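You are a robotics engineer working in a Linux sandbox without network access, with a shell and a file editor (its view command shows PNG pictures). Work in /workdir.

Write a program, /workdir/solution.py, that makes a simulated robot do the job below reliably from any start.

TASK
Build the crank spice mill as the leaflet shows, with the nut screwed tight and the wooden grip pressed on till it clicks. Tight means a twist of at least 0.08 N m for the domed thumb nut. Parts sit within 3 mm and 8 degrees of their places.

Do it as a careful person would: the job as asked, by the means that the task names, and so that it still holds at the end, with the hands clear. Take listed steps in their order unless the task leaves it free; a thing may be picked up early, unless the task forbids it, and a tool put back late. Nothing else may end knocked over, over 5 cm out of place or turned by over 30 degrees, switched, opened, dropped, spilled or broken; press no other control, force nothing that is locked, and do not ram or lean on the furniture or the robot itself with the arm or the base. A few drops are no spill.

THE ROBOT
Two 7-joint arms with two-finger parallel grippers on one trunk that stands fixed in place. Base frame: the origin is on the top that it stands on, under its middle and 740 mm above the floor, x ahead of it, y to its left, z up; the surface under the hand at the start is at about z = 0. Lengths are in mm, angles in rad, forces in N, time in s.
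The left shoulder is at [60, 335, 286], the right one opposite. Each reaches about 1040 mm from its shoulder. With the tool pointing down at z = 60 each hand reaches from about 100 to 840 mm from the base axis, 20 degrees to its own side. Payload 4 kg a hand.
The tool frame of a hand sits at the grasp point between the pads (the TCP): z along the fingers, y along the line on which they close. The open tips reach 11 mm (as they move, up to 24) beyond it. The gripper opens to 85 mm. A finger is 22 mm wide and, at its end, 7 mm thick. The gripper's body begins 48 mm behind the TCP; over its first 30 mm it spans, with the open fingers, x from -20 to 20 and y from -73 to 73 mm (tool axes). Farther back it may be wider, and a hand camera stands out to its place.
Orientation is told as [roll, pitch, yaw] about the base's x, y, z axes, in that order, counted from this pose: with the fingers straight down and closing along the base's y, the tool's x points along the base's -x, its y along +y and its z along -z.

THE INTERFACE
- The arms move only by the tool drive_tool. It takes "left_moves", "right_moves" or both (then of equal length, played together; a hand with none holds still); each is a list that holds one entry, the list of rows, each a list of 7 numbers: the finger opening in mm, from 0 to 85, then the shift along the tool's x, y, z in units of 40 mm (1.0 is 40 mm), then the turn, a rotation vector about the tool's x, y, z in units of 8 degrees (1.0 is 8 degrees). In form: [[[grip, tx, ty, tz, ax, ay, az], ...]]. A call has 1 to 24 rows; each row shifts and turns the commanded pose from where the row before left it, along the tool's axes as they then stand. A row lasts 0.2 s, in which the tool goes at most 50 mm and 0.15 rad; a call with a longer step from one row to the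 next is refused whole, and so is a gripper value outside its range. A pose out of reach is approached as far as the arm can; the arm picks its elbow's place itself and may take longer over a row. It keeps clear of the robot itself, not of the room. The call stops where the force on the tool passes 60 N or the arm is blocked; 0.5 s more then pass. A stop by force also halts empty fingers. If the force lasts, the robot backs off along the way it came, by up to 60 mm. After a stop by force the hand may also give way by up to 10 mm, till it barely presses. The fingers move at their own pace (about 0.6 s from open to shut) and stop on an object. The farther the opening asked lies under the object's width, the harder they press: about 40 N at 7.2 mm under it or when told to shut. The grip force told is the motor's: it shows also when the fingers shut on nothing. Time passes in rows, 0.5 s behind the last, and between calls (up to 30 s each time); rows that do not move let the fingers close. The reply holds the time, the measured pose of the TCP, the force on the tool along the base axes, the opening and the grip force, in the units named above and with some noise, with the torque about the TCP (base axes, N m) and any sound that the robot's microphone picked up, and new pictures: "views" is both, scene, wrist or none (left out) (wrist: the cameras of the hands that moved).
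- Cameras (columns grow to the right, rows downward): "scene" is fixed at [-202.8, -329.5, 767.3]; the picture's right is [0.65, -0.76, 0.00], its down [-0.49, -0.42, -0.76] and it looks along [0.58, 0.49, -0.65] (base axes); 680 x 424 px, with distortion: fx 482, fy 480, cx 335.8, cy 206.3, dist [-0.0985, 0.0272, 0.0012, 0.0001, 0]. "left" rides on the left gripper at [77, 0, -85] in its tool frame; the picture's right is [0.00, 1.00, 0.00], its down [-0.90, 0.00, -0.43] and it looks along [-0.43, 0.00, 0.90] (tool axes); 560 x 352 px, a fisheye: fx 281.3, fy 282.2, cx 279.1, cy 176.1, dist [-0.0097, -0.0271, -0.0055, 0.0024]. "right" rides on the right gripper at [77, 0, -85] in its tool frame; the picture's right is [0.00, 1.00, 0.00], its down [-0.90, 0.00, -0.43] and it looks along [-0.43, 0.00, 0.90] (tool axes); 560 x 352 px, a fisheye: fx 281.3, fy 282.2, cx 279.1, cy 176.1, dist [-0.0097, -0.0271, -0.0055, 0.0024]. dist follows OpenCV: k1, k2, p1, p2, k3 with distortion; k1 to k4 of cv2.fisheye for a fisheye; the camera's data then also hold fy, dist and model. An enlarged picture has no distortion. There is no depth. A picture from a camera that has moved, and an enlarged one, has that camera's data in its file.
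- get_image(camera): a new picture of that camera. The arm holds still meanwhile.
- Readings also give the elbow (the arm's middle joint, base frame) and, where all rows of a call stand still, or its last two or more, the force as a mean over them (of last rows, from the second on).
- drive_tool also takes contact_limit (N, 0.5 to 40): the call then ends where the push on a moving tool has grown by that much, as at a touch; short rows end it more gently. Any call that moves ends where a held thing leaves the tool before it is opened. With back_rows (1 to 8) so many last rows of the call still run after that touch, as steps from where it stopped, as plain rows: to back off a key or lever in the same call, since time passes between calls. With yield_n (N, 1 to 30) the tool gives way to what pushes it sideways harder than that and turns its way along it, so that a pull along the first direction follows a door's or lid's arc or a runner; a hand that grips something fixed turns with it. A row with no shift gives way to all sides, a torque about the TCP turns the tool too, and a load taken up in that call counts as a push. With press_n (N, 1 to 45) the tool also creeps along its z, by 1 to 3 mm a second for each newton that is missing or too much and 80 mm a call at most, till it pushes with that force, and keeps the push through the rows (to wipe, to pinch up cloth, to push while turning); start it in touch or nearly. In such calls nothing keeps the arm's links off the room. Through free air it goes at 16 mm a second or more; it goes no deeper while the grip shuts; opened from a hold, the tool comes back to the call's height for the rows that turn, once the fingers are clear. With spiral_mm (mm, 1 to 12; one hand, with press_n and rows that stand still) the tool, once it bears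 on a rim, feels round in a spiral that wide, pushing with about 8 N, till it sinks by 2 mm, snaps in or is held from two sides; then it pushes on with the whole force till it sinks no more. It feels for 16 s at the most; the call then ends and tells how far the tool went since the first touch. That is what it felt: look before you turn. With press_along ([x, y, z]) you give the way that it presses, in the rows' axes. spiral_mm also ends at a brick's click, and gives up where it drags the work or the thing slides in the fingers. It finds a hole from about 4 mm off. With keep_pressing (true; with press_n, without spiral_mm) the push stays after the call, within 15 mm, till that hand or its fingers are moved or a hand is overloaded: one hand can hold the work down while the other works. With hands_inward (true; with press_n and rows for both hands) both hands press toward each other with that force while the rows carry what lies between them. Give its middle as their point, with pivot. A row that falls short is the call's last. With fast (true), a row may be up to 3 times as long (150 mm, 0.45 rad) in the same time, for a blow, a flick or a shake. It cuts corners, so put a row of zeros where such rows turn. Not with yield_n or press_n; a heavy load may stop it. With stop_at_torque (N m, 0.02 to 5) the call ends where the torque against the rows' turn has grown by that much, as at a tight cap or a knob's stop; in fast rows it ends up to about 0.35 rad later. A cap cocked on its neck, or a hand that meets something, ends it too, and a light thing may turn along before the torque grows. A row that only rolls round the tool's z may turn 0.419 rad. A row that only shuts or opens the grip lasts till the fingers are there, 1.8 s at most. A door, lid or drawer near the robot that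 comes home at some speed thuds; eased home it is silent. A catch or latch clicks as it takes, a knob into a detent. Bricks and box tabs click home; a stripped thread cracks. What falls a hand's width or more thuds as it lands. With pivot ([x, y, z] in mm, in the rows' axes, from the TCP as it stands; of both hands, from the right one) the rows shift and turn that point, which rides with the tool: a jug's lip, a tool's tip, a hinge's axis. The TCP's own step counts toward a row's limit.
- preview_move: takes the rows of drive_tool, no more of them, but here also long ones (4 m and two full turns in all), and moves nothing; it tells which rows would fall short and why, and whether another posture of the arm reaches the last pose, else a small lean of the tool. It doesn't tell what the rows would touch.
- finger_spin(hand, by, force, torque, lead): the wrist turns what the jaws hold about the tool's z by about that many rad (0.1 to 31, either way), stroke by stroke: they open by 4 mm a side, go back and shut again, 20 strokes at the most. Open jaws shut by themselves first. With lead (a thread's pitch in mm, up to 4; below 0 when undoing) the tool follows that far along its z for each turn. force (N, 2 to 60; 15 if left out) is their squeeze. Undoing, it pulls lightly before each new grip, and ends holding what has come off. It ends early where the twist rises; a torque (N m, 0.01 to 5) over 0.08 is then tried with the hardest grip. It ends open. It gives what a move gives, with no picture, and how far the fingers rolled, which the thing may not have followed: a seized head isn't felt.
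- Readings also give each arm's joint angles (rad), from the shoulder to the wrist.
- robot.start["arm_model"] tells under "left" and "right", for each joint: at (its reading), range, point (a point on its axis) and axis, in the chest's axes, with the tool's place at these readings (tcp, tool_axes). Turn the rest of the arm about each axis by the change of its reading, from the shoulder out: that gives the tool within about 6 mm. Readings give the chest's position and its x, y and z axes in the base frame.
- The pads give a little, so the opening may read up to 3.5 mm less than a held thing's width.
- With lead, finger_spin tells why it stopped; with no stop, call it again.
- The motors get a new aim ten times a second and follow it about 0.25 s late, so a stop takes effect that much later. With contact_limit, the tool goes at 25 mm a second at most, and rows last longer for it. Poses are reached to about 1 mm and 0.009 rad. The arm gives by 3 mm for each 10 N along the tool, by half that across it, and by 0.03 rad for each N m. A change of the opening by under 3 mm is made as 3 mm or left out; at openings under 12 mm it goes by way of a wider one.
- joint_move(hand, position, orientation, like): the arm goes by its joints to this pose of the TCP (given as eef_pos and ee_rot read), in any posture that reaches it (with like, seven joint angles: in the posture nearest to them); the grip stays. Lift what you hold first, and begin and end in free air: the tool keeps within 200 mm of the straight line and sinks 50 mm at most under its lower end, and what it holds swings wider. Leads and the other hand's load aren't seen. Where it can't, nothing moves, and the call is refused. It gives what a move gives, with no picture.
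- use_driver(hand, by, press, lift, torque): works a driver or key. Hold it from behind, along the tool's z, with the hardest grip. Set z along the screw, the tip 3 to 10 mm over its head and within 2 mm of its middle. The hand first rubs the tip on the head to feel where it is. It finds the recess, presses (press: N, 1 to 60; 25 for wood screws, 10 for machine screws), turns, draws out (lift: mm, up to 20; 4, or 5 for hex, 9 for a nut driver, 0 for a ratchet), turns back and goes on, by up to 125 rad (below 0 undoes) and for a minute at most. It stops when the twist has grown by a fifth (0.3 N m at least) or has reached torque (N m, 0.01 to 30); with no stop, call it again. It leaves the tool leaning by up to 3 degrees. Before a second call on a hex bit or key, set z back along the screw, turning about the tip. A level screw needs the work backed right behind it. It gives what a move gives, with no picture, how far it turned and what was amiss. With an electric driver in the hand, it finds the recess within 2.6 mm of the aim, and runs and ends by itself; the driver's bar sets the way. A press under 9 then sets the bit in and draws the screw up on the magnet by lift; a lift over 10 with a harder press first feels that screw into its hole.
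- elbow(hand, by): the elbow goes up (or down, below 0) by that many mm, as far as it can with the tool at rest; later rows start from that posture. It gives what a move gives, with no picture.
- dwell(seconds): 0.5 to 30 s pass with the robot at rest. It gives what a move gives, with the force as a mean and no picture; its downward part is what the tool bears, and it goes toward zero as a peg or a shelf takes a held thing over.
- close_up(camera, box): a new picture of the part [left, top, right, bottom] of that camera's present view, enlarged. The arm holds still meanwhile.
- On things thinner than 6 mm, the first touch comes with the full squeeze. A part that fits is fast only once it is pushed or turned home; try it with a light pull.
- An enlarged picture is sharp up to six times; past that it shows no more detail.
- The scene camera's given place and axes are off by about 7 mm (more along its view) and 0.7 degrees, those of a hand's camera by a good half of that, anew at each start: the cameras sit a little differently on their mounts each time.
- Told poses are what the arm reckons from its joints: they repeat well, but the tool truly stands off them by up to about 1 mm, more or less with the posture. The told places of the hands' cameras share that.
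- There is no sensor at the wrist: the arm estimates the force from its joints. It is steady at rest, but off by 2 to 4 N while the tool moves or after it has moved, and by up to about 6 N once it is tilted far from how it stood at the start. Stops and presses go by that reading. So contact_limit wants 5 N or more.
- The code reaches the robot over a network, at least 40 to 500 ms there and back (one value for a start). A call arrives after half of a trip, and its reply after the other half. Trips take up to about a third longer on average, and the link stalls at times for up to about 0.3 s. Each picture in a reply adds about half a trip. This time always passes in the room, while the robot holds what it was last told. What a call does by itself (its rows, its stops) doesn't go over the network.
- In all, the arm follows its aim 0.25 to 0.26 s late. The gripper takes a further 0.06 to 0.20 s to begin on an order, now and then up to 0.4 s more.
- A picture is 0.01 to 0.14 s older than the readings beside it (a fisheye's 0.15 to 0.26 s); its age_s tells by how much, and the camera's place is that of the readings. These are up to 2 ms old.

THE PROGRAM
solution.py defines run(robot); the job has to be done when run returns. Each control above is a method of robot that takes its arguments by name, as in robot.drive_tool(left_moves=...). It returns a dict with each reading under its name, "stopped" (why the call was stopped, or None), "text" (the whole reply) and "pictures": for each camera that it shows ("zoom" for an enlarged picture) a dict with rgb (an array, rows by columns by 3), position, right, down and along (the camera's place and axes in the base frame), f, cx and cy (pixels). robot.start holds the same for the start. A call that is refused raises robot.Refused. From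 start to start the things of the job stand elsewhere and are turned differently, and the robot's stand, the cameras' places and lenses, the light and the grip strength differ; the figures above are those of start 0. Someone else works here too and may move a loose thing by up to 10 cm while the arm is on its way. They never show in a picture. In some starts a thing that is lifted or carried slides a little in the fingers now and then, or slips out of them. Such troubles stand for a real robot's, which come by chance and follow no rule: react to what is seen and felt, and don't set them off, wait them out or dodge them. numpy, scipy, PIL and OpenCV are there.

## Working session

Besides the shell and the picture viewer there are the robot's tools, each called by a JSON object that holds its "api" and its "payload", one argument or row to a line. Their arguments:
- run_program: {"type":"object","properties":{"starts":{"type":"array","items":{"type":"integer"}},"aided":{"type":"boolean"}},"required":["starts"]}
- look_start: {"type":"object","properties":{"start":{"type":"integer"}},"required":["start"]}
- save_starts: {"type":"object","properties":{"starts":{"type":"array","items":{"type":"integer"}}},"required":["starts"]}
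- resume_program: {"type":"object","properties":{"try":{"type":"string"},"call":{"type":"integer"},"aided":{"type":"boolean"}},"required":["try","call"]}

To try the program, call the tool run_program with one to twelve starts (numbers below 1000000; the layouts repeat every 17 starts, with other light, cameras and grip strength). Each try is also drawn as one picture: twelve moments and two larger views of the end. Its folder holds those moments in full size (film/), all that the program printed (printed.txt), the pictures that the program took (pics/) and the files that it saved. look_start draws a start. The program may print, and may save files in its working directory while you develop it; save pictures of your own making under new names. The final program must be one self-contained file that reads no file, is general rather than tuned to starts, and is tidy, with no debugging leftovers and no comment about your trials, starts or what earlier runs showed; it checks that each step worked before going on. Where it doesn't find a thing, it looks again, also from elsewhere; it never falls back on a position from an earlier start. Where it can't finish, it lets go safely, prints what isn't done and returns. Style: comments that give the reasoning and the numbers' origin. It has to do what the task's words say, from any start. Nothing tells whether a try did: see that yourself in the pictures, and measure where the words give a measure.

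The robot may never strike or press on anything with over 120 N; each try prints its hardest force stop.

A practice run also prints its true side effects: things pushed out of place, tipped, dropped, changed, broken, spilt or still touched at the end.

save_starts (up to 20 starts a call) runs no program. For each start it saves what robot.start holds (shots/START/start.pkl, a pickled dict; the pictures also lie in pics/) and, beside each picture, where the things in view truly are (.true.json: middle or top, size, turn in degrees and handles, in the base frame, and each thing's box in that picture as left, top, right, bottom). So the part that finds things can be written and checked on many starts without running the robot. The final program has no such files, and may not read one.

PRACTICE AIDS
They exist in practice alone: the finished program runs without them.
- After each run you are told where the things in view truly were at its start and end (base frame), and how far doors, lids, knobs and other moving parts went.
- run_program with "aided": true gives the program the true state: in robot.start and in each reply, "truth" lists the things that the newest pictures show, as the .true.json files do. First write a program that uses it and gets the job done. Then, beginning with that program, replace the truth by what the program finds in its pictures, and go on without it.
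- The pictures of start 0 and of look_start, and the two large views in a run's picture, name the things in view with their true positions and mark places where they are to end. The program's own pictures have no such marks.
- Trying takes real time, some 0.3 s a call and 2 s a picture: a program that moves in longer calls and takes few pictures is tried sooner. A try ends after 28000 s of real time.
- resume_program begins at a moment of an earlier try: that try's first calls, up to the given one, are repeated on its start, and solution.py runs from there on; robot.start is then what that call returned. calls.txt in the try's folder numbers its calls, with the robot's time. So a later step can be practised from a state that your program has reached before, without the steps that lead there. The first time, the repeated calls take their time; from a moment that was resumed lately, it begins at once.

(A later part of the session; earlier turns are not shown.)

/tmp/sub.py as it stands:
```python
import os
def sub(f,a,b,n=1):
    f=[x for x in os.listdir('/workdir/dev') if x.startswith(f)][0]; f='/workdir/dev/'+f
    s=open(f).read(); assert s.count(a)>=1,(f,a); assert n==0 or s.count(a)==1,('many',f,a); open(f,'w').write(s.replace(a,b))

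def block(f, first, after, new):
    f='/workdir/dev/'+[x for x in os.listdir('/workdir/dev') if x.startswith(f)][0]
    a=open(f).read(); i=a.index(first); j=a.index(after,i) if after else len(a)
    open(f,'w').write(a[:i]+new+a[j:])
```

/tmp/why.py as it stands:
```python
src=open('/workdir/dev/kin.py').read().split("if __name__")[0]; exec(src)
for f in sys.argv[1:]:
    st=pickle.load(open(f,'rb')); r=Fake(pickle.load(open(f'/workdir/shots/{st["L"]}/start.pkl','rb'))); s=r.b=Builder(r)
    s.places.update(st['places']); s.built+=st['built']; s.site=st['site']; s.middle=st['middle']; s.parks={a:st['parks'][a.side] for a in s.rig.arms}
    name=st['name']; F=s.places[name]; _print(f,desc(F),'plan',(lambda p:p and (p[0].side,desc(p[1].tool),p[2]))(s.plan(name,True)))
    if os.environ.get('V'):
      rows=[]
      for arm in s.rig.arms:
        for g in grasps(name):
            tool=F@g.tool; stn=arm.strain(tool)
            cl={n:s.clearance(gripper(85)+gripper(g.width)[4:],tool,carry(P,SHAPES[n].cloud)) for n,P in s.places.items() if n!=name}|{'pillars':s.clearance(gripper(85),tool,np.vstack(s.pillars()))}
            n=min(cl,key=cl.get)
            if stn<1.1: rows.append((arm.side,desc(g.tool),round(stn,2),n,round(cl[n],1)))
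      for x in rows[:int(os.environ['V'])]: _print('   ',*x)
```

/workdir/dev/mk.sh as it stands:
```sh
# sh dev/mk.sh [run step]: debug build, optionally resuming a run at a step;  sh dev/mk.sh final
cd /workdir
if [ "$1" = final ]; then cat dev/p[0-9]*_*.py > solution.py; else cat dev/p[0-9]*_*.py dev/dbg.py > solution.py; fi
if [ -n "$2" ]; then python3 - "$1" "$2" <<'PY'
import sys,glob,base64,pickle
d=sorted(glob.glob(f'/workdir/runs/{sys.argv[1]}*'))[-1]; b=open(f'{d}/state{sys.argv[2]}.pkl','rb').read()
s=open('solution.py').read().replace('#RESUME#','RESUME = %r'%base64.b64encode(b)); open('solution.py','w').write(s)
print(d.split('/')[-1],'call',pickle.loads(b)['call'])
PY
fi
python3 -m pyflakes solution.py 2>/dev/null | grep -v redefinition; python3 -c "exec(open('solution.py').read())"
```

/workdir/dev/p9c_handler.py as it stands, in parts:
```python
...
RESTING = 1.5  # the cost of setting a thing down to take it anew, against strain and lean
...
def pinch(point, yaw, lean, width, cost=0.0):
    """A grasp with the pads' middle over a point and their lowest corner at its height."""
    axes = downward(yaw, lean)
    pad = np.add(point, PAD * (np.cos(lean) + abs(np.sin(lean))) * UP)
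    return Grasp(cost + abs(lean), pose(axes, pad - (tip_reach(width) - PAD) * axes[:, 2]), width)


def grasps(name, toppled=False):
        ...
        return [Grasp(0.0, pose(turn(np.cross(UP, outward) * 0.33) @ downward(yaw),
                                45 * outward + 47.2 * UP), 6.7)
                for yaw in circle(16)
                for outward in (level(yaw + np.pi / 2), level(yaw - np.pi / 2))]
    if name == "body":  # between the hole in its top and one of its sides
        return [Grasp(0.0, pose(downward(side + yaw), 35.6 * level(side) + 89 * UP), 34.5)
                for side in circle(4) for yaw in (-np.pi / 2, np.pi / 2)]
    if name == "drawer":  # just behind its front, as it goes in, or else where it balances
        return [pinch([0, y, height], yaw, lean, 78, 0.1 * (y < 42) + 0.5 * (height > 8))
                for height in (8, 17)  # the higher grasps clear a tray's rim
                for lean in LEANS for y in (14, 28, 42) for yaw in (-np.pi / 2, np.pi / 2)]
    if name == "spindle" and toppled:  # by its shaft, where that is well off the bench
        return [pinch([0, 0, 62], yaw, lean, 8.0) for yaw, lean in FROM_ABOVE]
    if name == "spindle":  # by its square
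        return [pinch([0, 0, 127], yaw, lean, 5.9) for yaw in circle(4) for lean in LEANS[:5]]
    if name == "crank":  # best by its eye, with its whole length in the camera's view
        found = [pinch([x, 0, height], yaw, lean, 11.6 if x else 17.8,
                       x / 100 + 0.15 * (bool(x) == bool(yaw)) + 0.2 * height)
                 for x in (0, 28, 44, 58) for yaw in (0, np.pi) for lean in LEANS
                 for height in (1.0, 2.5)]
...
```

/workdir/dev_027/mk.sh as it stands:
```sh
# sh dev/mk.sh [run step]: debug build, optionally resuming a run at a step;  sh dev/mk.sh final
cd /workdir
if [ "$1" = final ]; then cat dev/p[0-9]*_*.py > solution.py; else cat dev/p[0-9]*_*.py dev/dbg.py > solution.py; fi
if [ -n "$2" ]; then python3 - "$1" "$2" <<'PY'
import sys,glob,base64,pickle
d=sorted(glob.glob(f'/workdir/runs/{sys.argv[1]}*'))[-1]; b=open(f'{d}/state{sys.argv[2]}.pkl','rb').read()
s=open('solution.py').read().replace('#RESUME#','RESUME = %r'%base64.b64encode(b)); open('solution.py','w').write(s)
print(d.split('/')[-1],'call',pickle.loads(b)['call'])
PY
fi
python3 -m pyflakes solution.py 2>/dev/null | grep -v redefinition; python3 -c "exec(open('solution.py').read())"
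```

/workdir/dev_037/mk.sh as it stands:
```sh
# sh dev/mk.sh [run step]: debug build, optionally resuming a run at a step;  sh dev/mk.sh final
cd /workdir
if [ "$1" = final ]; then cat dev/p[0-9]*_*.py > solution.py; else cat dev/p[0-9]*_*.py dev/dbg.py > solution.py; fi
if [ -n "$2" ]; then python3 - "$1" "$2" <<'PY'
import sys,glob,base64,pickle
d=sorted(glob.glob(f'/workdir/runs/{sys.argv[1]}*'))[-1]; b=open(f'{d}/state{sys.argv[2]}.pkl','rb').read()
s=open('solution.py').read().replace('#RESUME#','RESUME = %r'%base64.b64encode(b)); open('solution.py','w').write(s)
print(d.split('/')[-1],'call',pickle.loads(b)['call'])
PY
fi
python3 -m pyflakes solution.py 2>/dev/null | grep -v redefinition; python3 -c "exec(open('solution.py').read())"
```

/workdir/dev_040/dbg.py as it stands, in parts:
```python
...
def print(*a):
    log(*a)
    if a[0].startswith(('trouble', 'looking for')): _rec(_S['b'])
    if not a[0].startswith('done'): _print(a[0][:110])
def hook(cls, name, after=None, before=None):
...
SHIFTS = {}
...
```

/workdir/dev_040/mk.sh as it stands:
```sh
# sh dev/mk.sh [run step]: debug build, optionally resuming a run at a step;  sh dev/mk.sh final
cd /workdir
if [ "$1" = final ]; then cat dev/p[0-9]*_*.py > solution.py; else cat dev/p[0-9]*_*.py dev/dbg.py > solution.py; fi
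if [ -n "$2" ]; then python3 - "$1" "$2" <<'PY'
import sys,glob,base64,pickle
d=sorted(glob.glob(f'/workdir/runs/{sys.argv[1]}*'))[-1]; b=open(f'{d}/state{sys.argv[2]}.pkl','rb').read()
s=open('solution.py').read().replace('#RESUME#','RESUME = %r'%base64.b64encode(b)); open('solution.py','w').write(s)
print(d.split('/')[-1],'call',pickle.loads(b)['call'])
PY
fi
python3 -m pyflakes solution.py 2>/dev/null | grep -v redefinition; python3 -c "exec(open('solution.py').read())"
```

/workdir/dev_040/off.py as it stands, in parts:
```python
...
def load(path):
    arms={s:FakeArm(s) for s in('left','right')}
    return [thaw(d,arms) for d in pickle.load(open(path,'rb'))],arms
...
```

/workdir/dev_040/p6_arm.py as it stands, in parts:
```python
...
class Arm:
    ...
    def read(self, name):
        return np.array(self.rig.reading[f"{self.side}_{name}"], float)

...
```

```bash
cd /workdir; cat dev/p6_arm.py | sed -n 1,257p
```

```text
# ======================================================================================
# Arms
# ======================================================================================

ROW_MM, ROW_RAD = 40.0, np.radians(8)  # the units of a row of drive_tool
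MOST_ROWS = 24
UPPER_ARM, FOREARM, HAND = 421.0, 314.0, 310.0  # between the joints' points in arm_model
NOMINAL_MOUNT = pose(np.array([[0, -0.9024, -0.431], [1, 0, 0], [0, -0.431, 0.9024]]),
                     [77, 0, -85])
WIDE_OPEN = 85.0
OUT_OF_REACH = "out of reach"  # the words of a reply in which a row fell short


class Rig:
    """The robot with its latest readings."""

    def __init__(self, robot):
        self.robot = robot
        self.reading = robot.start
        self.left, self.right = Arm(self, "left"), Arm(self, "right")
        self.arms = (self.left, self.right)
        self.snapped = False  # whether the microphone has heard a snap since this was cleared

    def call(self, control, **arguments):
        try:
            self.reading = getattr(self.robot, control)(**arguments)
        except self.robot.Refused as refusal:
            raise Trouble(f"{control} was refused: {refusal}") from refusal
        self.snapped |= any(line.startswith("heard") and ("snap" in line or "click" in line)
                            for line in self.reading["text"].splitlines())
        return self.reading

    def other(self, arm):
        return self.right if arm is self.left else self.left


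class Arm:
    """One arm, its gripper and its camera."""

    def __init__(self, rig, side):
        self.rig, self.side = rig, side
        model = rig.robot.start["arm_model"][side]
        self.shoulder = np.add(rig.reading["chest position"], [*model["point"][0][:2], 0])
        # The left arm's turning joints count the other way round.
        self.mirror = np.where(np.arange(7) % 2, 1.0, np.sign(model["axis"][0][2]))
        self.mount = NOMINAL_MOUNT  # the camera in the tool's frame
        self.aim = self.pose  # rows count from the commanded pose, so it is kept track of
        self.opening = min(WIDE_OPEN, self.width)
        self.load = None  # what it holds
        self.needed = False  # whether it has to stay where it is

    def read(self, name):
        return np.array(self.rig.reading[f"{self.side}_{name}"], float)

    @property
    def pose(self):
        axes = Rotation.from_euler("xyz", self.read("ee_rot")).as_matrix() @ FINGERS_DOWN
        return pose(axes, self.read("eef_pos"))

    @property
    def width(self):
        return float(self.read("grip_width"))

    # ---------------------------------------------------------------- reach

    def posture(self, tool):
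        """The joint angles for a tool pose with the elbow straight up, as the right arm
        counts them, and the distance from shoulder to wrist. The last angle, the roll, is 0
        with the camera on the side away from the shoulder."""
        fingers = tool[:3, 2]
        span = tool[:3, 3] - HAND * fingers - self.shoulder
        stretch = np.linalg.norm(span)
        at_wrist, at_shoulder = (
            np.arccos(np.clip((stretch ** 2 + a ** 2 - b ** 2) / (2 * stretch * a), -1, 1))
            for a, b in ((FOREARM, UPPER_ARM), (UPPER_ARM, FOREARM)))
        sideways = level(heading(span) + np.pi / 2)
        forearm = turn(sideways * at_wrist) @ unit(span)
        hinge = unit(np.cross(forearm, fingers))
        # A wrist that is nearly straight bends back sooner than the forearm turns right round.
        if hinge @ sideways < -0.6 * min(1.0, angle_between(forearm, fingers)):
            hinge = -hinge
        return np.array([heading(span), angle_between(UP, span) - at_shoulder, 0.0,
                         at_wrist + at_shoulder, angle_about(-forearm, sideways, hinge),
                         angle_about(hinge, forearm, fingers),
                         angle_about(-fingers, -hinge, tool[:3, 1])]), stretch

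    def strain(self, tool):
        """0 well inside the joints' ranges, 1 or more at their ends. The elbow's range gives
        stretches of 244 to 735 mm; the wrist bends by 2.04 and rolls by 3.05 rad. An upper arm
        that leans back or swings behind its shoulder may meet the scene camera, or come forward
        again turned over; and the arms meet when one is 110 mm from the other's shoulder."""
        joints, stretch = self.posture(tool)
        ends = carry(tool, [0 * UP, -HAND * UP]) - self.shoulder * [1, -1, 1]
        return max(0.0, (310 - stretch) / 55, (stretch - 670) / 57, (abs(joints[5]) - 1.6) / 0.4,
                   (abs(joints[6]) - 2.1) / 0.7, (0.2 - joints[1]) / 0.2,
                   (abs(joints[0]) - 1.7) / 0.5, (210 - np.hypot(*ends.T[:2]).min()) / 70)

    def effort(self, tool):
        """The strain, with a leaning to near poses: far ones leave few routes to them. A wrist
        that is bent both back and sideways may come forward again turned over."""
        distance = np.hypot(*(tool[:3, 3] - self.shoulder)[:2])
        twist, bend = self.posture(tool)[0][4:6]
        cramp = max(0, 0.15 - bend * np.cos(twist)) * abs(bend * np.sin(twist))
        return self.strain(tool) + distance / 1000 + max(0, distance - 600) / 150 + 12 * cramp

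    def route_strain(self, route, roll):
        """The strain along a route. The roll is counted on from that at its start, as the
        wrist can't pass from one end of its range to the other."""
        strains = list(map(self.strain, route))
        rolls = np.abs(np.unwrap([roll, *(self.posture(tool)[0][6] for tool in route)]))
        return (max(0.3, *strains) + 0.3 * np.mean(strains)
                + 5 * max(0, rolls.max() - 3.0, max(strains) - 0.9))

    def routes(self, start, goal):
        """Lists of poses from start to goal: straight or round the shoulder, with the hand
        turning either way."""
        a, b = start[:3, 3] - self.shoulder, goal[:3, 3] - self.shoulder
        short = wrap(heading(goal[:3, 1]) - heading(start[:3, 1]))
        for spin in (short, short - np.copysign(2 * np.pi, short)):
            unspun = pose(about_z(-spin) @ goal[:3, :3], goal[:3, 3])
            distance, angle = gap(start, unspun)
            shares = np.linspace(0, 1, int(max(distance / 30, (angle + abs(spin)) / 0.2)) + 2)[1:]
            for bow in (0.0, 0.5, 1.0):
                route = []
                for share in shares:
                    straight = blend(start, unspun, share)
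                    radius = (1 - share) * np.hypot(*a[:2]) + share * np.hypot(*b[:2])
                    arc = radius * level(heading(a) + share * wrap(heading(b) - heading(a)))
                    aside = (self.shoulder + arc - straight[:3, 3]) * [1, 1, 0]
                    route.append(pose(about_z(share * spin) @ straight[:3, :3],
                                      straight[:3, 3] + bow * aside))
                yield route

    # ---------------------------------------------------------------- moves

    def rows_to(self, goals, step, turn_step):
        """Rows, and the pose after each, that lead through the goals in straight lines."""
        rows, here = [], self.aim
        for goal in goals:
            distance, angle = gap(here, goal)
            count = int(max(1, np.ceil(distance / step), np.ceil(angle / turn_step)))
            start = here
            for k in range(1, count + 1):
                there = blend(start, goal, k / count)
                change = inverse(here) @ there
                numbers = [self.opening, *change[:3, 3] / ROW_MM,
                           *turn_vector(change[:3, :3]) / ROW_RAD]
                rows.append(([float(number) for number in numbers], there))
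                here = there
        return rows

    def drive(self, *goals, step=35.0, turn_step=0.13, rest=0, **options):
        """Go through the goals; `rest` rows more let the arm come to a stand. Returns why
        the move was stopped, or None."""
        rows = self.rows_to(list(goals) + [goals[-1]] * rest, step, turn_step)
        for first in range(0, len(rows), MOST_ROWS):
            part = rows[first:first + MOST_ROWS]
            moves = {f"{self.side}_moves": [[row for row, _ in part]]}
            reply = self.rig.call("drive_tool", **moves, **options)
            stopped = reply["stopped"] or (OUT_OF_REACH if OUT_OF_REACH in reply["text"] else None)
            self.aim = part[-1][1]
            if stopped:
                self.aim = self.pose
                return stopped
        return None

    def go(self, *goals, **options):
        """A move through free air, which has to arrive."""
        self.arrived(goals[-1], self.drive(*goals, **options))

    def arrived(self, goal, stopped):
        for _ in range(2):
            distance, angle = gap(self.pose, goal)
            if distance < 13 and angle < 0.06 and stopped in (None, OUT_OF_REACH):
                return
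            stopped = stopped or self.drive(goal, rest=3)  # it may only be lagging
        if stopped or np.linalg.norm(self.read("force")) < 10:  # else it pushes on toward its aim
            self.aim = self.pose
        raise Trouble(f"the {self.side} hand fell {distance:.0f} mm and {angle:.2f} rad short"
                      f" ({stopped or 'no reason given'})")

    def settle(self, goal, within=0.25, tries=5):
        """The joints stick by up to 1 mm; the readings show that, so aim off against it."""
        for _ in range(tries):
            distance, angle = gap(self.pose, goal)
            if distance < within and angle < 0.006:
                return
            here = self.pose
            axes = blend(pose(), pose(goal[:3, :3] @ here[:3, :3].T), 0.7)[:3, :3]
            self.drive(pose(axes @ self.aim[:3, :3],
                            self.aim[:3, 3] + 0.7 * (goal[:3, 3] - here[:3, 3])), rest=1)

    def swing(self, goal):
        """Go by the joints, and arrive with the elbow straight up."""
        like = self.posture(goal)[0] * self.mirror
        angles = Rotation.from_matrix(goal[:3, :3] @ FINGERS_DOWN).as_euler("xyz")
        stopped = self.rig.call("joint_move", hand=self.side, position=goal[:3, 3].tolist(),
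                                orientation=angles.tolist(), like=like.tolist())["stopped"]
        self.aim = goal
        self.arrived(goal, stopped)

    def turned_over(self):
        """Whether the shoulder or the wrist is in another posture than the reckoned one."""
        strays = np.abs(self.read("joint angles") * self.mirror - self.posture(self.pose)[0])
        return strays[[0, 2, 4]].max() > np.pi / 2 or strays[6] > np.pi

    def roll_to(self, roll):
        """The poses that turn a hanging hand about its own line till the wrist has this roll."""
        told = self.read("joint angles")[6] * self.mirror[6]
        spin = roll - told - wrap(self.posture(self.aim)[0][6] - told)
        return [pose(downward(heading(-self.aim[:3, 0]) + angle), self.aim[:3, 3])
                for angle in np.linspace(0, spin, int(abs(spin) / 0.13) + 2)]

    def hanging(self, bearing, radius, height):
        """The pose with the fingers down and the wrist unrolled, told from the shoulder."""
        return pose(downward(bearing + np.pi),
                    self.shoulder * [1, 1, 0] + radius * level(bearing) + height * UP)

    def raise_elbow(self):
        """The reach is reckoned for an elbow straight up, but it drifts aside in long moves."""
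        joints = self.read("joint angles")
        if abs(joints[2] * np.sin(joints[1])) > 0.25:
            self.rig.call("elbow", hand=self.side, by=300)

    def jaws(self, opening):
        self.opening = float(np.clip(opening, 0, WIDE_OPEN))
        self.drive(self.aim)

    # ---------------------------------------------------------------- looks

    def snap(self):
        return View(self.rig.robot.get_image(camera=self.side)["pictures"][self.side], self)

    def zoom(self, points):
        """An enlarged picture of the patch that holds these points."""
        whole = View(self.rig.robot.start["pictures"][self.side], self)
        pixels = whole.project(points)
        low, high = pixels.min(axis=0), pixels.max(axis=0)
        half = max(np.max(high - low) / 2, 32)  # a smaller patch would show no more detail
        corners = np.clip((low + high) / 2 + [[-half], [half]], 0, whole.size)
        if np.min(corners[1] - corners[0]) < 24:
            return self.snap()
        box = np.round(corners).astype(int).ravel().tolist()
        return View(self.rig.robot.close_up(camera=self.side, box=box)["pictures"]["zoom"], self)

    def looking_at(self, point, height, yaw, slant, lean):
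        """The tool pose from which the camera sees a point from that height above it, along a
        line that is `slant` off the vertical."""
        axes = downward(yaw, lean)
        eye = point + height * (UP - np.tan(slant) * level(yaw))
        return pose(axes, eye - axes @ self.mount[:3, 3])

    def easy_yaw(self, point):
        """The yaw at which the wrist is in the middle of its roll over a point."""
        return heading(self.shoulder - point)
```

```bash
cd /workdir; cat dev/p9a_mover.py dev/dbg.py
```

```text
# ======================================================================================
# Getting about
# ======================================================================================

WRIST_CEILING = 580.0  # a shelf hangs over the bench from 640 mm up
CARRY_HEIGHT = 62.0  # over every low part, also one that has been moved unseen
PARK_HEIGHT = 245.0  # over the finished mill, which is 211 mm high
SWING_SAG = 60.0  # in a move by the joints the tool may sink 50 mm
FORK_CLEAR = 150.0  # so far from the mill's axis, a level hand's tips are clear of the crank
STRAIN_LIMIT = 0.8
COLUMN = Lathe([(0, 0), (52, 0), (52, 190), (72, 210), (72, 360), (0, 360)]).surface(8.0)
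MAST = rod(58, 0, 330).surface(8.0)


def cost_of(option):
    return option[0]


class Mover:
    """Moves the hands about the bench, clear of what is known to stand there."""

    def __init__(self, robot):
        self.rig = Rig(robot)
        self.bench = Bench()
        self.places, self.built = self.bench.places, self.bench.built
        self.middle = 0.0  # the y of the middle of the work
        self.parks = {}

    def pillars(self):
        """Points on the robot's own mast and shoulders."""
        return [MAST, *(COLUMN + arm.shoulder * [1, 1, 0] for arm in self.rig.arms)]

    def obstacles(self, arm, without=(), at_once=False):
        """Points on all that this hand could run into. Unless the other hand has to stay
        where it is, plans count on its being parked by then."""
        other = self.rig.other(arm)
        there = other.pose if other.needed or at_once else self.parks[other]
        clouds = self.pillars() + [carry(there, block.surface(10.0)) for block in self.hand(other)]
        clouds += [carry(frame, SHAPES[name].cloud) for name, frame in self.places.items()
                   if name not in without]
        return np.vstack(clouds)

    def clearance(self, blocks, tool, obstacles):
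        """How near these blocks in the tool's frame come to an obstacle, up to 30 mm. There are
        walls 195 mm behind the leaflet's foot, and 600 to 700 mm to the right of the work."""
        corners = np.vstack([block.corners for block in blocks])
        local = carry(inverse(tool), obstacles)
        near = local[np.all((local > corners.min(0) - 30) & (local < corners.max(0) + 30), axis=1)]
        x, y, _ = carry(tool, corners).T
        return min(self.places["leaflet"][0, 3] + 180 - x.max(), y.min() - (self.middle - 590),
                   *(block.distance(near).min(initial=30.0) for block in blocks))

    def headroom(self, blocks, tool):
        """How high the lowest corner of these blocks is over the bench or a tray's floor."""
        corners = carry(tool, np.vstack([block.corners for block in blocks]))
        return min(corner[2] - self.bench.floor(corner)
                   for corner in corners[np.argsort(corners[:, 2])[:8]])

    def hand(self, arm):
        """The gripper and what it holds, as blocks."""
        blocks = gripper(arm.width if arm.load else max(arm.opening, arm.width))
        return blocks + [arm.load.bounds()] if arm.load else blocks

    def travel(self, arm, goal, opening=None):
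        """Up, across and down to the goal, once the other hand is out of the way."""
        other = self.rig.other(arm)
        if not other.needed:
            self.park(other)
        self.cross(arm, goal, opening)

    def park(self, arm):
        if gap(arm.aim, self.parks[arm])[0] > 5:
            self.cross(arm, self.parks[arm])

    def cross(self, arm, goal, opening=None):
        """Empty jaws go to the new opening on the way across, when they are clear."""
        opening = arm.opening if arm.load or opening is None else opening
        way = self.find_way(arm, goal, self.hand(arm) + gripper(opening) * (opening != arm.opening))
        if opening != arm.opening and way[0][2, 3] > arm.aim[2, 3] + 1:
            arm.go(way[0])
        arm.opening = opening
        for part in np.array_split(way, len(way) // 14 + 1):
            arm.go(*part, rest=1)
            # An aim that was taken from a reading 0.009 rad off strays 5 mm across the bench.
            arm.aim = blend(arm.aim, arm.pose, 0.5)
            arm.raise_elbow()

    def find_way(self, arm, goal, blocks):
        """The poses that lead to the goal, if need be by way of a place with room to unwind."""
        roll = arm.read("joint angles")[6] * arm.mirror[6]
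        obstacles = self.obstacles(arm, at_once=True)
        best = self.leg(arm, [arm.aim, goal], roll, blocks, obstacles)
        for aside, height in itertools.product((0, -0.5, 0.5), (PARK_HEIGHT, 150)):
            hub = arm.hanging(heading(goal[:3, 3] - arm.shoulder) + aside, 380, height)
            if best[0] > 1.5 and self.clearance(blocks, hub, obstacles) > 15:
                costs, (first, second) = zip(self.leg(arm, [arm.aim, hub], roll, blocks, obstacles),
                                             self.leg(arm, [hub, goal], 0.0, blocks, obstacles))
                best = min(best, (max(costs) + 0.3, first + second), key=cost_of)
        if best[0] == np.inf:
            raise Trouble(f"the {arm.side} hand has no free way")
        return best[1]

    def leg(self, arm, ends, roll, blocks, obstacles):
        """The cost and the poses of a way straight up, across as low as is free, and down."""
        goal, best = ends[1], (np.inf, [])
        if np.hypot(*(goal - ends[0])[:2, 3]) > 60:
            ends = [shifted(end, max(0, CARRY_HEIGHT - self.headroom(blocks, end)) * UP)
                    for end in ends]
        low, high = sorted(end[2, 3] for end in ends)
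        # Past a strain of 1.2 the arm falls short or turns over.
        limit = max(1.2, *(arm.strain(end) + 0.1 for end in ends))
        for height in np.arange(low, max(high, WRIST_CEILING - HAND) + 20, 20):
            above = [shifted(end, max(0, height - end[2, 3]) * UP) for end in ends]
            routes = [(arm.route_strain(route, roll) + 0.004 * len(route), [above[0], *route])
                      for route in arm.routes(*above)]
            for cost, route in sorted(routes, key=cost_of):
                cost += (height - low) / 400
                if cost < best[0] and max(map(arm.strain, route)) < limit:
                    between = [blend(a, b, 0.5) for a, b in zip(route, route[1:])]
                    room = min(self.clearance(blocks, tool, obstacles) for tool in route + between)
                    if room > 1.0:
                        cost += max(0, 15 - room) / 15
                        best = min(best, (cost, [*route, goal]), key=cost_of)
            if best[0] < 0.45 + (height - low) / 400:
                break
        return best

    def draw_in(self, arm):
        """Bring a hand in from under the shelf, so that it is free to rise in a swing."""
        low = shifted(arm.aim, (PARK_HEIGHT - arm.aim[2, 3]) * UP)
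        near = arm.hanging(heading(low[:3, 3] - arm.shoulder), 310, PARK_HEIGHT)
        arm.drive(low, pose(low[:3, :3], near[:3, 3]), rest=1)

    def vantage(self, arm, point, radius, height, yaw, slant):
        """The reachable pose with a free view of a point that is nearest to the wished one,
        after its cost."""
        blocks, obstacles = gripper(WIDE_OPEN), self.obstacles(arm)
        changes = itertools.product(wrap(circle(16)), (0, -0.15, 0.15, -0.3, 0.3, 0.5),
                                    (0, -0.3, 0.3, -0.55, 0.55), (0, 0.25, -0.2, 0.5))
        for cost, (aside, flatter, lean, farther) in sorted(
                ((np.abs(change) @ [0.5, 1.5, 0.7, 1.2], change) for change in changes),
                key=cost_of):
            tool = arm.looking_at(point, height * (1 + farther), yaw + aside, slant + flatter, lean)
            # The picture spans -0.18 to 1.06 rad from the fingers' line; the palm hides its end.
            if not (0 <= slant + flatter + lean <= 0.8 and arm.strain(tool) < 0.6
                    and tool[2, 3] - HAND * tool[2, 2] <= WRIST_CEILING):
                continue
            sight = carry(tool, arm.mount[:3, 3]) - point
            along = np.clip((obstacles - point) @ unit(sight), radius + 10, np.linalg.norm(sight))
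            if (np.linalg.norm(obstacles - point - np.outer(along, unit(sight)), axis=1).min() > 8
                    and self.headroom(blocks, tool) > 25
                    and self.clearance(blocks, tool, obstacles) > 15):
                return 2 * cost + arm.effort(tool), tool
        return np.inf, None

    def viewer(self, point, radius, height, yaw, slant):
        """The empty arm that gets such a view most easily; the yaw may be left to it."""
        def cost(arm):
            wish = arm.easy_yaw(point) if yaw is None else yaw
            return self.vantage(arm, point, radius, height, wish, slant)[0]
        return min((arm for arm in self.rig.arms if not arm.load), key=cost)

    def face(self, arm, point, *view):
        """Bring a hand's camera to such a view."""
        tool = self.vantage(arm, point, *view)[1]
        if tool is None:
            raise Trouble(f"the {arm.side} hand can't get a view of {np.round(point)}")
        self.travel(arm, tool, WIDE_OPEN)

    def look(self, arm, point, radius, *view):
        """An enlarged picture of what lies within the radius round a point. With None for the
        arm, the better one is taken."""
        arm = arm or self.viewer(point, radius, *view)
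        self.face(arm, point, radius, *view)
        return arm.zoom(ball(point, radius))

    def recover(self):
        """After trouble: note what was dropped, and draw both hands back from the work."""
        for arm in self.rig.arms:
            arm.needed = False
            if arm.load and arm.load.lost():
                self.places[arm.load.name] = self.bench.landing(arm.load.name, arm.load.frame)
                self.bench.upset.add(arm.load.name)
                arm.load = None
            if not arm.load and arm.aim[2, 2] > -0.3:  # a level hand leaves the crank backward
                within = FORK_CLEAR - np.hypot(*(arm.aim - self.places["body"])[:2, 3])
                if within > 5:
                    arm.jaws(66)
                    arm.drive(arm.aim @ pose(None, -min(within, 60) * UP), step=10)
            else:
                higher = [shifted(arm.aim, rise * UP) for rise in (80, 60, 40, 20)]
                for tool in higher:
                    if tool[2, 3] < PARK_HEIGHT + 20 and arm.strain(tool) < STRAIN_LIMIT:
                        arm.drive(tool, step=15)
                        break
        self.untangle()

    def untangle(self):
        """Bring an arm that has turned over back into the posture that the plans count on."""
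        for arm in self.parks:
            if arm.turned_over():
                self.draw_in(arm)
                arm.drive(shifted(arm.aim, SWING_SAG * UP), rest=1)
                arm.swing(shifted(self.parks[arm], SWING_SAG * UP))


# ---- development hooks (not part of the final file)
import pickle, traceback, time as _time, base64
np.set_printoptions(suppress=True, precision=2, linewidth=200)
RESUME = None
#RESUME#
_S = dict(calls=0, views=[], fits={}, tag='', b=None, t0=_time.time())
_NAMES = {id(s): n for n, s in SHAPES.items()} | {id(TIP): 'TIP', id(CRANK_END): 'CRANK_END'}
def desc(F): return f"{np.round(F[:3,3],1)}{np.round(np.degrees(Rotation.from_matrix(F[:3,:3]).as_euler('xyz')),1)}"
_print = print; _LOG = open('log.txt', 'w')
def log(*a): _print(f"[{_S['calls']} v{len(_S['views'])} {_S['b'].rig.reading['time']:.0f}s]", *a, file=_LOG, flush=True)
def print(*a):
    log(*a)
    if a[0].startswith(('trouble', 'looking for')): _rec(_S['b'])
    if not a[0].startswith('done'): _print(a[0][:110])
def hook(cls, name, after=None, before=None):
    old = getattr(cls, name)
    def new(self, *a, **k):
        tag = _S['tag']; _S['tag'] = name
        if before: before(self, *a, **k)
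        try: r = old(self, *a, **k)
        finally: _S['tag'] = tag
        if after: after(r, self, *a, **k)
        return r
    setattr(cls, name, new)
_call = Rig.call
def call(self, control, **k):
    r = _call(self, control, **k)
    if 'heard' in r['text']: log('HEARD', [l for l in r['text'].splitlines() if 'heard' in l])
    if r['stopped'] and 'changed by as much' not in r['stopped']: log('STOP', control, r['stopped'][:200])
    if control == 'finger_spin': a = getattr(self, k['hand']); log('spin', r['fingers rolled'], r.get('strokes'), desc(a.pose), a.width, J(a))
    return r
Rig.call = call
_vinit = View.__init__
def vinit(self, picture, arm=None):
    _vinit(self, picture, arm); self.call = _S['calls']; self.tag = _S['tag']
View.__init__ = vinit
def _keep(v):
    v.no = len(_S['views'])
    _S['views'].append(dict(tag=v.tag, call=v.call, png=cv2.imencode('.png', v.rgb, [cv2.IMWRITE_PNG_COMPRESSION, 1])[1].tobytes(), focal=v.focal, centre=v.centre, lens=v.lens, dist=v.dist, told=v.told,
                            side=v.arm.side if v.arm else None, tool=v.tool, opening=v.opening, mount=v.arm.mount.copy() if v.arm else None, places=dict(_S['b'].places)))
    return v
for _n in ('snap', 'zoom'):
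    def _mk(old): return lambda self, *a: (lambda v: v if hasattr(v, 'no') else _keep(v))(old(self, *a))
    setattr(Arm, _n, _mk(getattr(Arm, _n)))
_fit = fit
def fit(shape, frame, views, free, doubt=2.0, others=(), *a, **k):
    f = _fit(shape, frame, views, free, doubt, others, *a, **k); _S['last'] = f
    for v in views:
        if hasattr(v, 'no') and v.lens is None and f.share >= _S['fits'].get(v.no, dict(share=-1))['share']:
            _S['fits'][v.no] = dict(share=f.share, shares=f.shares, name=_NAMES.get(id(shape)), start=frame, frame=f.frame, others=[(_NAMES.get(id(s)), p) for s, p in others])
    return f
def best(): f = _S['fits'].get(len(_S['views']) - 1); return f"{np.round(f['shares'],2)} {desc(f['frame'])}" if f else ''
_LONG = {'body': 'mill body', 'drawer': 'grounds drawer', 'spindle': 'burr spindle', 'hopper': 'brass hopper', 'cover': 'hopper cover', 'collar': 'spacer collar', 'crank': 'crank arm', 'nut': 'domed thumb nut', 'grip': 'crank grip'}
def T(name, F=None):
    t = _S.get('truth', {}).get(_LONG.get(name, name))
    if not t: return ''
    F = _S['b'].places.get(name) if F is None else F
    return f" TRUE d{np.round(np.array(t['centre']) - carry(F, SHAPES[name].middle), 1)} yaw {t['yaw']:.0f} tilt {t['tilt']}" if F is not None else f" TRUE {t['centre']}"
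def J(a): return np.round(a.read('joint angles') * a.mirror, 1)
hook(Finder, 'survey', lambda r, s: [log('  ', n, desc(F)) for n, F in s.places.items()] + [log('mount', a.side, desc(inverse(NOMINAL_MOUNT) @ a.mount)) for a in s.rig.arms])
hook(Finder, 'inspect', lambda r, s, name, frame, *a: log('inspect', _S['views'][-1]['side'], name, r, best(), T(name, _S['fits'].get(len(_S['views']) - 1, dict(frame=frame))['frame'])))
hook(Finder, 'overlook'); hook(Finder, 'seek', before=lambda s, n, near=None: log('seek', n))
hook(Finder, 'shows_mouth', lambda r, s, f: log('mouth', r, desc(f)))
hook(Builder, 'choose_site', lambda r, s: log('site', desc(r[0]), r[1]))
hook(Handler, 'grasp', lambda r, s, name, arm, g, o: log('held', name, 'w', arm.width, best(), 'J', J(arm), T(name, arm.load.frame)), lambda s, name, arm, g, o: log('grasp', name, arm.side, 'cost', round(g.cost, 2), desc(s.places[name] @ g.tool), 'open', o, 'strain', round(arm.strain(s.places[name] @ g.tool), 2)))
def _pre(s): _S['hold'] = s.hold
hook(Load, 'check', lambda r, s: log('check', s.name, np.round(_S['fits'][len(_S['views']) - 1]['share'], 2), 'SLID ' + desc(inverse(s.taken) @ s.hold) if s.hold is not s.taken else '', T(s.name, s.frame)), _pre)
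hook(Handler, 'lower', lambda r, s, arm, *a, **k: log('lower', r, desc(arm.load.frame), 'F', arm.read('force')))
hook(Handler, 'release', before=lambda s, arm: log('release', arm.load.name, desc(arm.load.frame), 'J', J(arm)))
hook(Builder, 'sight_entry', lambda r, s, *a: log('entry', best(), T('crank' if a[0].load.name == 'grip' else 'spindle' if 'spindle' in s.built and a[0].load.name != 'hopper' else 'body')))
hook(Builder, 'sight_body'); hook(Builder, 'sight_crank', lambda r, s, *a, **k: log('crank', best(), T('crank'), T('nut'), T('grip')))
hook(Builder, 'sight_drawer', lambda r, s: log('drawer', r, best(), T('drawer')))
hook(Arm, 'jaws', lambda r, s, o: o == 0 and _S['tag'] == 'press_grip_on' and log('pliers', s.width, s.read('force'), desc(s.pose)))
hook(Builder, 'press_grip_on')
def _rec(s):
    log('   at', ' < '.join(f'{f.name}' for f in traceback.extract_tb(__import__('sys').exc_info()[2])[::-1] if f.name != 'new'), [(a.side, desc(a.pose), a.width) for a in s.rig.arms])
    for a in s.rig.arms:
        if a.load: log('   load', a.load.name, desc(a.load.frame), T(a.load.name, a.load.frame))
hook(Arm, 'swing', lambda r, s, g: log('swung', s.side, J(s)))
def _arr(s, goal, stopped):
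    d, a = gap(s.pose, goal)
    if stopped or d > 13 or a > .06: log('SHORT', s.side, J(s), 'model', np.round(s.posture(s.pose)[0], 1), 'goal', desc(goal), np.round(s.posture(goal)[0], 1), ' | '.join(l for l in s.rig.reading['text'].splitlines() if not l.startswith(('left_', 'right_', 'chest')))[:500])
hook(Arm, 'arrived', before=_arr)
def _snap(s, step):
    k = _S['step'] = _S.get('step', -1) + 1
    log('STEP', k, f"real {_time.time() - _S['t0']:.0f}s")
    if not any(a.load for a in s.rig.arms):
        pickle.dump(dict(step=k, call=_S['calls'], places=s.places, built=s.built, site=getattr(s, 'site', None), middle=s.middle, arms={a.side: dict(mount=a.mount, aim=a.aim, opening=a.opening, park=s.parks.get(a)) for a in s.rig.arms}), open(f'state{k}.pkl', 'wb'))
hook(Builder, 'attempt', before=_snap)
SHIFTS = {}
#SHIFTS#
def _shift(s, step):
    k = _S.get('step', -1) + 1
    if k == SHIFTS.get('end'): raise KeyboardInterrupt
    if k in SHIFTS and not _S.get('skip'):
        d = SHIFTS[k]; a = _S['rng'].uniform(0, 6.28)
        s.note('body', pose(about_z(d / 300 * _S['rng'].choice([-1, 1])) @ s.body[:3, :3], s.body[:3, 3] + d * level(a))); log('SHIFTED', d, desc(s.body))
hook(Builder, 'attempt', before=_shift)
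def _miss(s, arm):
    if SHIFTS.pop('miss', 0):
        s.rig.call('finger_spin', hand=arm.side, by=7., force=15, torque=.15, lead=.8); arm.aim, arm.opening = arm.pose, arm.width
        arm.go(shifted(arm.aim, 30 * UP), rest=1); log('MISS')
hook(Builder, 'tighten', before=_miss)
_way = drawer_way
def drawer_way(side): return [shifted(f, 4.5 * UP * bool(SHIFTS.get('high'))) for f in _way(side)]
hook(Builder, 'sight_drawer', before=lambda s: SHIFTS.pop('high', 0))
DROPS = 0
#DROPS#
_go = Arm.go
def go(self, *goals, **k):
    load = self.load
    if load and load.name in _S['drops'] and any(f.name in ('put_on', 'enter_drawer') for f in traceback.extract_stack()[-5:]) and traceback.extract_stack()[-2].name == 'cross':
        rows = self.rows_to(list(goals), 35., .13); rng = _S['rng']
        if len(rows) > 4:
            _S['drops'].remove(load.name); n = int(rng.integers(2, min(len(rows), 24) + 1)); rows = rows[:n]
            for row, _ in rows[-2:]: row[0] = min(85., load.width + 14)
            self.rig.call('drive_tool', **{self.side + '_moves': [[r for r, _ in rows]]}); self.aim = rows[-1][1]; self.jaws(0)
            log('DROPPED', load.name, desc(load.frame), T(load.name, load.frame))
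            raise Trouble('dropped on purpose')
    return _go(self, *goals, **k)
Arm.go = go
_round = Finder.seek_round
def seek_round(self, name, spot):
    _S['rounds'] = _S.get('rounds', 0) + 1
    if DROPS and _S['rounds'] > 5: raise KeyboardInterrupt
    log('round', name, spot, T(name)); r = _round(self, name, spot)
    if r: _S['rounds'] = 0
    return r
Finder.seek_round = seek_round
_init = Builder.__init__
def init(self, robot):
    if RESUME:
        robot.start['arm_model'] = {s: dict(point=[[60, 335 * k, 0]], axis=[[0, 0, -k]]) for s, k in (('left', 1), ('right', -1))}
        robot.start['pictures'] = {s: robot.get_image(camera=s)['pictures'][s] for s in ('left', 'right')}
    _init(self, robot); _S['b'] = self
    _S['rng'] = np.random.default_rng(int(robot.start['pictures']['left']['rgb'].sum()))
    _S['drops'] = list(DROPS) if isinstance(DROPS, list) else list(_S['rng'].permutation(['drawer', *SEATS])[:DROPS])
    if DROPS: log('drops', _S['drops'])
    if RESUME:
        st = pickle.loads(base64.b64decode(RESUME)); _S['calls'] = st['call'] + 2; _S['skip'] = st['step']
        self.places.update(st['places']); self.built.extend(st['built']); self.site = st['site']; self.middle = st['middle']
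        for a in self.rig.arms:
            d = st['arms'][a.side]; a.mount, a.aim, a.opening = d['mount'], d['aim'], d['opening']; self.parks[a] = d['park']
        old = self.attempt
        def attempt(step):
            if _S['skip'] > 0: _S['skip'] -= 1; _S['step'] = _S.get('step', -1) + 1; return True
            return old(step)
        self.attempt = attempt
Builder.__init__ = init
class Proxy:
    def __init__(s, r): s.r = r; s.start = r.start; s.Refused = r.Refused
    def __getattr__(s, n):
        def f(**k):
            _S['calls'] += 1; r = getattr(s.r, n)(**k)
            if r.get('truth'): _S['truth'] = {t['name']: t for t in (r['truth']['things'] if isinstance(r['truth'], dict) else r['truth'])}
            return r
        return f
_run = run
def run(robot):
    try: _run(Proxy(robot))
    except KeyboardInterrupt: _print('gave up seeking')
    except Exception: traceback.print_exc(file=__import__('sys').stdout)
    finally: pickle.dump(_S['views'], open('D.pkl', 'wb')); pickle.dump(_S['fits'], open('F.pkl', 'wb'))
```

```bash
cd /workdir; python3 - <<'E'
exec(open('/tmp/sub.py').read())
sub('p9c','''        return [pinch([0, y, height], yaw, lean, 78, 0.1 * (y < 42) + 0.5 * (height > 8))
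                for height in (8, 17)  # the higher grasps clear a tray's rim
                for lean in LEANS for y in (14, 28, 42) for yaw in (-np.pi / 2, np.pi / 2)]
''','''        found = [pinch([0, y, height], yaw, lean, 78, 0.1 * (y < 42) + 0.5 * (height > 8))
                 for height in (8, 17)  # the higher grasps clear a tray's rim
                 for lean in LEANS for y in (14, 28, 42) for yaw in (-np.pi / 2, np.pi / 2)]
        # Where the hand has no room that way round, it can be fetched out by its back wall.
        return found + [pinch([0, 84, 10], yaw, lean, 4.0, RESTING)
                        for yaw in (0, np.pi) for lean in LEANS]
''')
E
sh dev/mk.sh final; export OMP_NUM_THREADS=1; ls /tmp/mc_*; V=3 python3 /tmp/why.py /tmp/mc_5_drawer_*.pkl /tmp/mc_8_drawer_*.pkl 2>&1 | grep plan | cut -c1-220
```

```text
/tmp/mc_5_drawer_0.pkl
/tmp/mc_5_drawer_1.pkl
/tmp/mc_5_drawer_2.pkl
/tmp/mc_5_drawer_3.pkl
/tmp/mc_5_drawer_4.pkl
/tmp/mc_5_drawer_5.pkl
/tmp/mc_5_drawer_6.pkl
/tmp/mc_5_drawer_7.pkl
/tmp/mc_8_drawer_5.pkl
/tmp/mc_5_drawer_0.pkl [219.12 387.96   4.  ] [  0.   0. -90.] plan ('left', '[-5.45 84.   35.97] [180.    25.78 180.  ]', 19.0)
/tmp/mc_5_drawer_1.pkl [229.78 367.12   4.  ] [  0.   0. -90.] plan ('left', '[-7.58 84.   35.38] [180.    37.24 180.  ]', 19.0)
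/tmp/mc_5_drawer_2.pkl [239.77 387.71   4.  ] [  0.   0. -90.] plan ('left', '[-5.45 84.   35.97] [180.    25.78 180.  ]', 11.0)
/tmp/mc_5_drawer_3.pkl [205.02 387.56   4.  ] [  0.   0. -90.] plan ('left', '[-5.45 84.   35.97] [180.    25.78 180.  ]', 19.0)
/tmp/mc_5_drawer_4.pkl [229.86 387.02   4.  ] [  0.   0. -90.] plan ('left', '[-5.45 84.   35.97] [180.    25.78 180.  ]', 19.0)
/tmp/mc_5_drawer_5.pkl [246.52 370.9    4.  ] [  0.   0. -90.] plan ('right', '[ 5.45 84.   35.97] [180.   -25.78 180.  ]', 19.0)
/tmp/mc_5_drawer_6.pkl [206.33 378.69   4.  ] [  0.   0. -90.] plan ('left', '[-5.45 84.   35.97] [180.    25.78 180.  ]', 19.0)
/tmp/mc_5_drawer_7.pkl [213.98 380.11   4.  ] [  0.   0. -90.] plan ('left', '[-5.45 84.   35.97] [180.    25.78 180.  ]', 19.0)
/tmp/mc_8_drawer_5.pkl [362.28 380.78   4.  ] [  0.   0. -90.] plan None
```

```bash
cd /workdir; export OMP_NUM_THREADS=1; V=200 python3 /tmp/why.py /tmp/mc_8_drawer_5.pkl 2>&1 | awk 'NR==1 || / 84\./' | cut -c1-160; python3 - <<'E'
import pickle,numpy as np
st=pickle.load(open('/tmp/mc_8_drawer_5.pkl','rb'))
for n,F in st['places'].items(): print(n,np.round(F[:3,3]))
E
```

```text
/tmp/mc_8_drawer_5.pkl [362.28 380.78   4.  ] [  0.   0. -90.] plan None
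    left [ 0.   84.   33.52] [180.   0. 180.] 0.0 spindle -17.2
    left [-3.1  84.   35.51] [180.    14.32 180.  ] 0.0 spindle -9.7
    left [ 3.1  84.   35.51] [180.   -14.32 180.  ] 0.01 spindle -10.1
    left [-5.45 84.   35.97] [180.    25.78 180.  ] 0.0 spindle -1.8
    left [ 5.45 84.   35.97] [180.   -25.78 180.  ] 0.52 spindle -3.4
    left [-7.58 84.   35.38] [180.    37.24 180.  ] 0.0 hopper -6.2
    left [ 7.58 84.   35.38] [180.   -37.24 180.  ] 0.83 spindle 0.4
    left [ 0.   84.   33.52] [180.   0.  -0.] 0.0 spindle -17.2
    left [ 3.1  84.   35.51] [180.    14.32  -0.  ] 0.0 spindle -10.1
    left [-3.1  84.   35.51] [180.   -14.32  -0.  ] 0.22 spindle -9.7
    left [ 5.45 84.   35.97] [180.    25.78  -0.  ] 0.0 spindle -3.4
    left [-5.45 84.   35.97] [180.   -25.78  -0.  ] 0.58 spindle -1.8
    left [ 7.58 84.   35.38] [180.    37.24  -0.  ] 0.0 body -3.6
    left [-7.58 84.   35.38] [180.   -37.24  -0.  ] 0.8 spindle 0.9
    right [ 5.45 84.   35.97] [180.   -25.78 180.  ] 0.35 spindle -3.4
    right [ 7.58 84.   35.38] [180.   -37.24 180.  ] 0.0 spindle 0.4
    right [ 5.45 84.   35.97] [180.    25.78  -0.  ] 0.39 spindle -3.4
    right [ 7.58 84.   35.38] [180.    37.24  -0.  ] 0.0 body -3.6
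leaflet [576. 204.   0.]
burr tray [376. 430.   0.]
crank tray [376. -35.   0.]
drawer [362. 381.   4.]
hopper [406. 480.   4.]
cover [296.  -5.   4.]
spindle [476. 380.   5.]
ring burr [186. 423.   0.]
crank [515. -72.  10.]
setting ring [401. -35.   4.]
nut [401. -93.   4.]
grip [ 187. -123.    0.]
collar [401.  20.   4.]
body [400. 169.   0.]
```

```bash
cd /workdir; python3 - <<'E'
exec(open('/tmp/sub.py').read())
sub('p9c','''        # Where the hand has no room that way round, it can be fetched out by its back wall.
        return found + [pinch([0, 84, 10], yaw, lean, 4.0, RESTING)
                        for yaw in (0, np.pi) for lean in LEANS]
''','''        # Where the hand has no room over it, it can be fetched out by one of its walls.
        walls = (0, 84, 0), (-37, 42, np.pi / 2), (37, 42, np.pi / 2)
        return found + [pinch([x, y, 10], along + yaw, lean, 4.0, RESTING)
                        for x, y, along in walls for yaw in (0, np.pi) for lean in LEANS]
''')
E
sh dev/mk.sh final; export OMP_NUM_THREADS=1; python3 /tmp/why.py /tmp/mc_5_drawer_[0-3].pkl /tmp/mc_8_drawer_*.pkl 2>&1 | grep plan | cut -c1-220; rm /tmp/mc_*; (ONLY=drawer timeout 550 python3 dev/mc.py 8 0 1 2 3 4 5 6 7 8 2>&1 | tail -8 | cut -c1-200) & (ONLY=drawer timeout 550 python3 dev/mc.py 8 9 10 11 12 13 14 15 16 2>&1 | tail -8 | cut -c1-200); wait
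```

```text
/tmp/mc_5_drawer_0.pkl [219.12 387.96   4.  ] [  0.   0. -90.] plan ('left', '[-5.45 84.   35.97] [180.    25.78 180.  ]', 19.0)
/tmp/mc_5_drawer_1.pkl [229.78 367.12   4.  ] [  0.   0. -90.] plan ('left', '[-7.58 84.   35.38] [180.    37.24 180.  ]', 19.0)
/tmp/mc_5_drawer_2.pkl [239.77 387.71   4.  ] [  0.   0. -90.] plan ('left', '[-5.45 84.   35.97] [180.    25.78 180.  ]', 11.0)
/tmp/mc_5_drawer_3.pkl [205.02 387.56   4.  ] [  0.   0. -90.] plan ('left', '[-5.45 84.   35.97] [180.    25.78 180.  ]', 19.0)
/tmp/mc_8_drawer_5.pkl [362.28 380.78   4.  ] [  0.   0. -90.] plan ('left', '[37.   42.   33.52] [180.   0.  90.]', 11.0)
12 OK 85s calls 304 t 793 worst (0.87, 'left', 'cover', [350.0, 268.0, 265.0], [-0.2, 0.0, 0.0, 2.0, 0.0, 1.1, -0.1], 414) 
     body:l draw:l0.5 draw:r ring:l spin:l hopp:l cove:l coll:l sett:l cran:l cran:l nut:l grip:r nut:l
13 OK 63s calls 298 t 784 worst (0.57, 'left', 'survey', [371.0, 285.0, 250.0], [-0.1, 0.1, 0.0, 2.0, 0.0, 1.1, 0.0], 417) 
     body:l draw:r ring:l spin:l hopp:l cove:r coll:r sett:r cran:r cran:r nut:r grip:r0.4 nut:r
14 OK 71s calls 300 t 778 worst (0.76, 'right', 'crank', [359.0, -430.0, 252.0], [-0.2, 0.0, 0.0, 2.0, 0.2, 1.0, 0.1], 402) 
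     body:l draw:r ring:r spin:l hopp:l cove:r coll:r sett:r cran:r nut:r grip:r0.6 grip:r nut:r
15 OK 60s calls 310 t 826 worst (0.63, 'left', 'hopper', [369.0, 338.0, 273.0], [-0.3, 0.1, 0.0, 2.0, -0.3, 1.2, 0.3], 420) 
     body:l draw:r ring:l0.4 spin:l hopp:l cove:r coll:r cran:r0.5 sett:l cran:l nut:r grip:l nut:r
3 OK 78s calls 290 t 751 worst (0.73, 'right', 'press_grip_on', [212.0, -342.0, 258.0], [-0.0, 0.1, 0.0, 2.1, 0.0, 1.5, 0.0], 382) 
     body:l draw:l ring:l spin:l hopp:l cove:r coll:r sett:r cran:r nut:r grip:r0.4 nut:r
4 OK 68s calls 296 t 767 worst (0.53, 'left', 'slide_drawer_in', [272.0, 304.0, 159.0], [-0.1, 0.1, 0.0, 2.3, 0.0, 0.8, 0.0], 304) 
     body:r draw:l0.4 draw:l ring:l0.4 spin:l hopp:l cove:r coll:r sett:r cran:r nut:r grip:r0.4 nut:r
5 OK 67s calls 305 t 786 worst (0.73, 'left', 'survey', [267.0, 162.0, 209.0], [-0.6, 0.1, 0.0, 2.2, 0.1, 1.0, 1.1], 360) 
     body:l draw:l0.6 draw:r ring:l0.4 spin:l hopp:l cove:r coll:r sett:r cran:r cran:r nut:l grip:l0.4 nut:l
6 OK 74s calls 296 t 797 worst (0.59, 'left', 'survey', [371.0, 299.0, 250.0], [-0.1, 0.1, 0.0, 2.0, 0.0, 1.1, 0.0], 416) 
     body:l draw:l ring:r spin:l hopp:l cove:r0.4 coll:r sett:r cran:r nut:r grip:r0.4 nut:r
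```

```bash
cd /workdir; python3 - <<'E'
s=open('dev/dbg.py').read()
if "'wall'" not in s:
    s=s.replace("DROPS = 0\n","""_grasps = grasps
def grasps(name, toppled=False):
    g = _grasps(name, toppled)
    return [x for x in g if x.width < 5] if name == 'drawer' and SHIFTS.get('wall') else g
hook(Handler, 'grasp', lambda r, s, name, *a: name == 'drawer' and SHIFTS.pop('wall', 0))
DROPS = 0
""",1)
    open('dev/dbg.py','w').write(s)
E
sh dev/mk.sh; sed -i "s/#SHIFTS#/SHIFTS = {'wall': 1, 'end': 3}/" solution.py; grep -n "^SHIFTS" solution.py; cat dev/lg.sh
```

```text
2649:SHIFTS = {}
2650:SHIFTS = {'wall': 1, 'end': 3}
# sh dev/lg.sh run [grep pattern] : the log of a run
d=$(ls -d /workdir/runs/${1}* | tail -1); echo $d; grep -E "${2:-.}" $d/log.txt | grep -v "done: " | sed -E 's/  +/ /g; s/\[ /[/g' | cut -c1-${3:-210}
```

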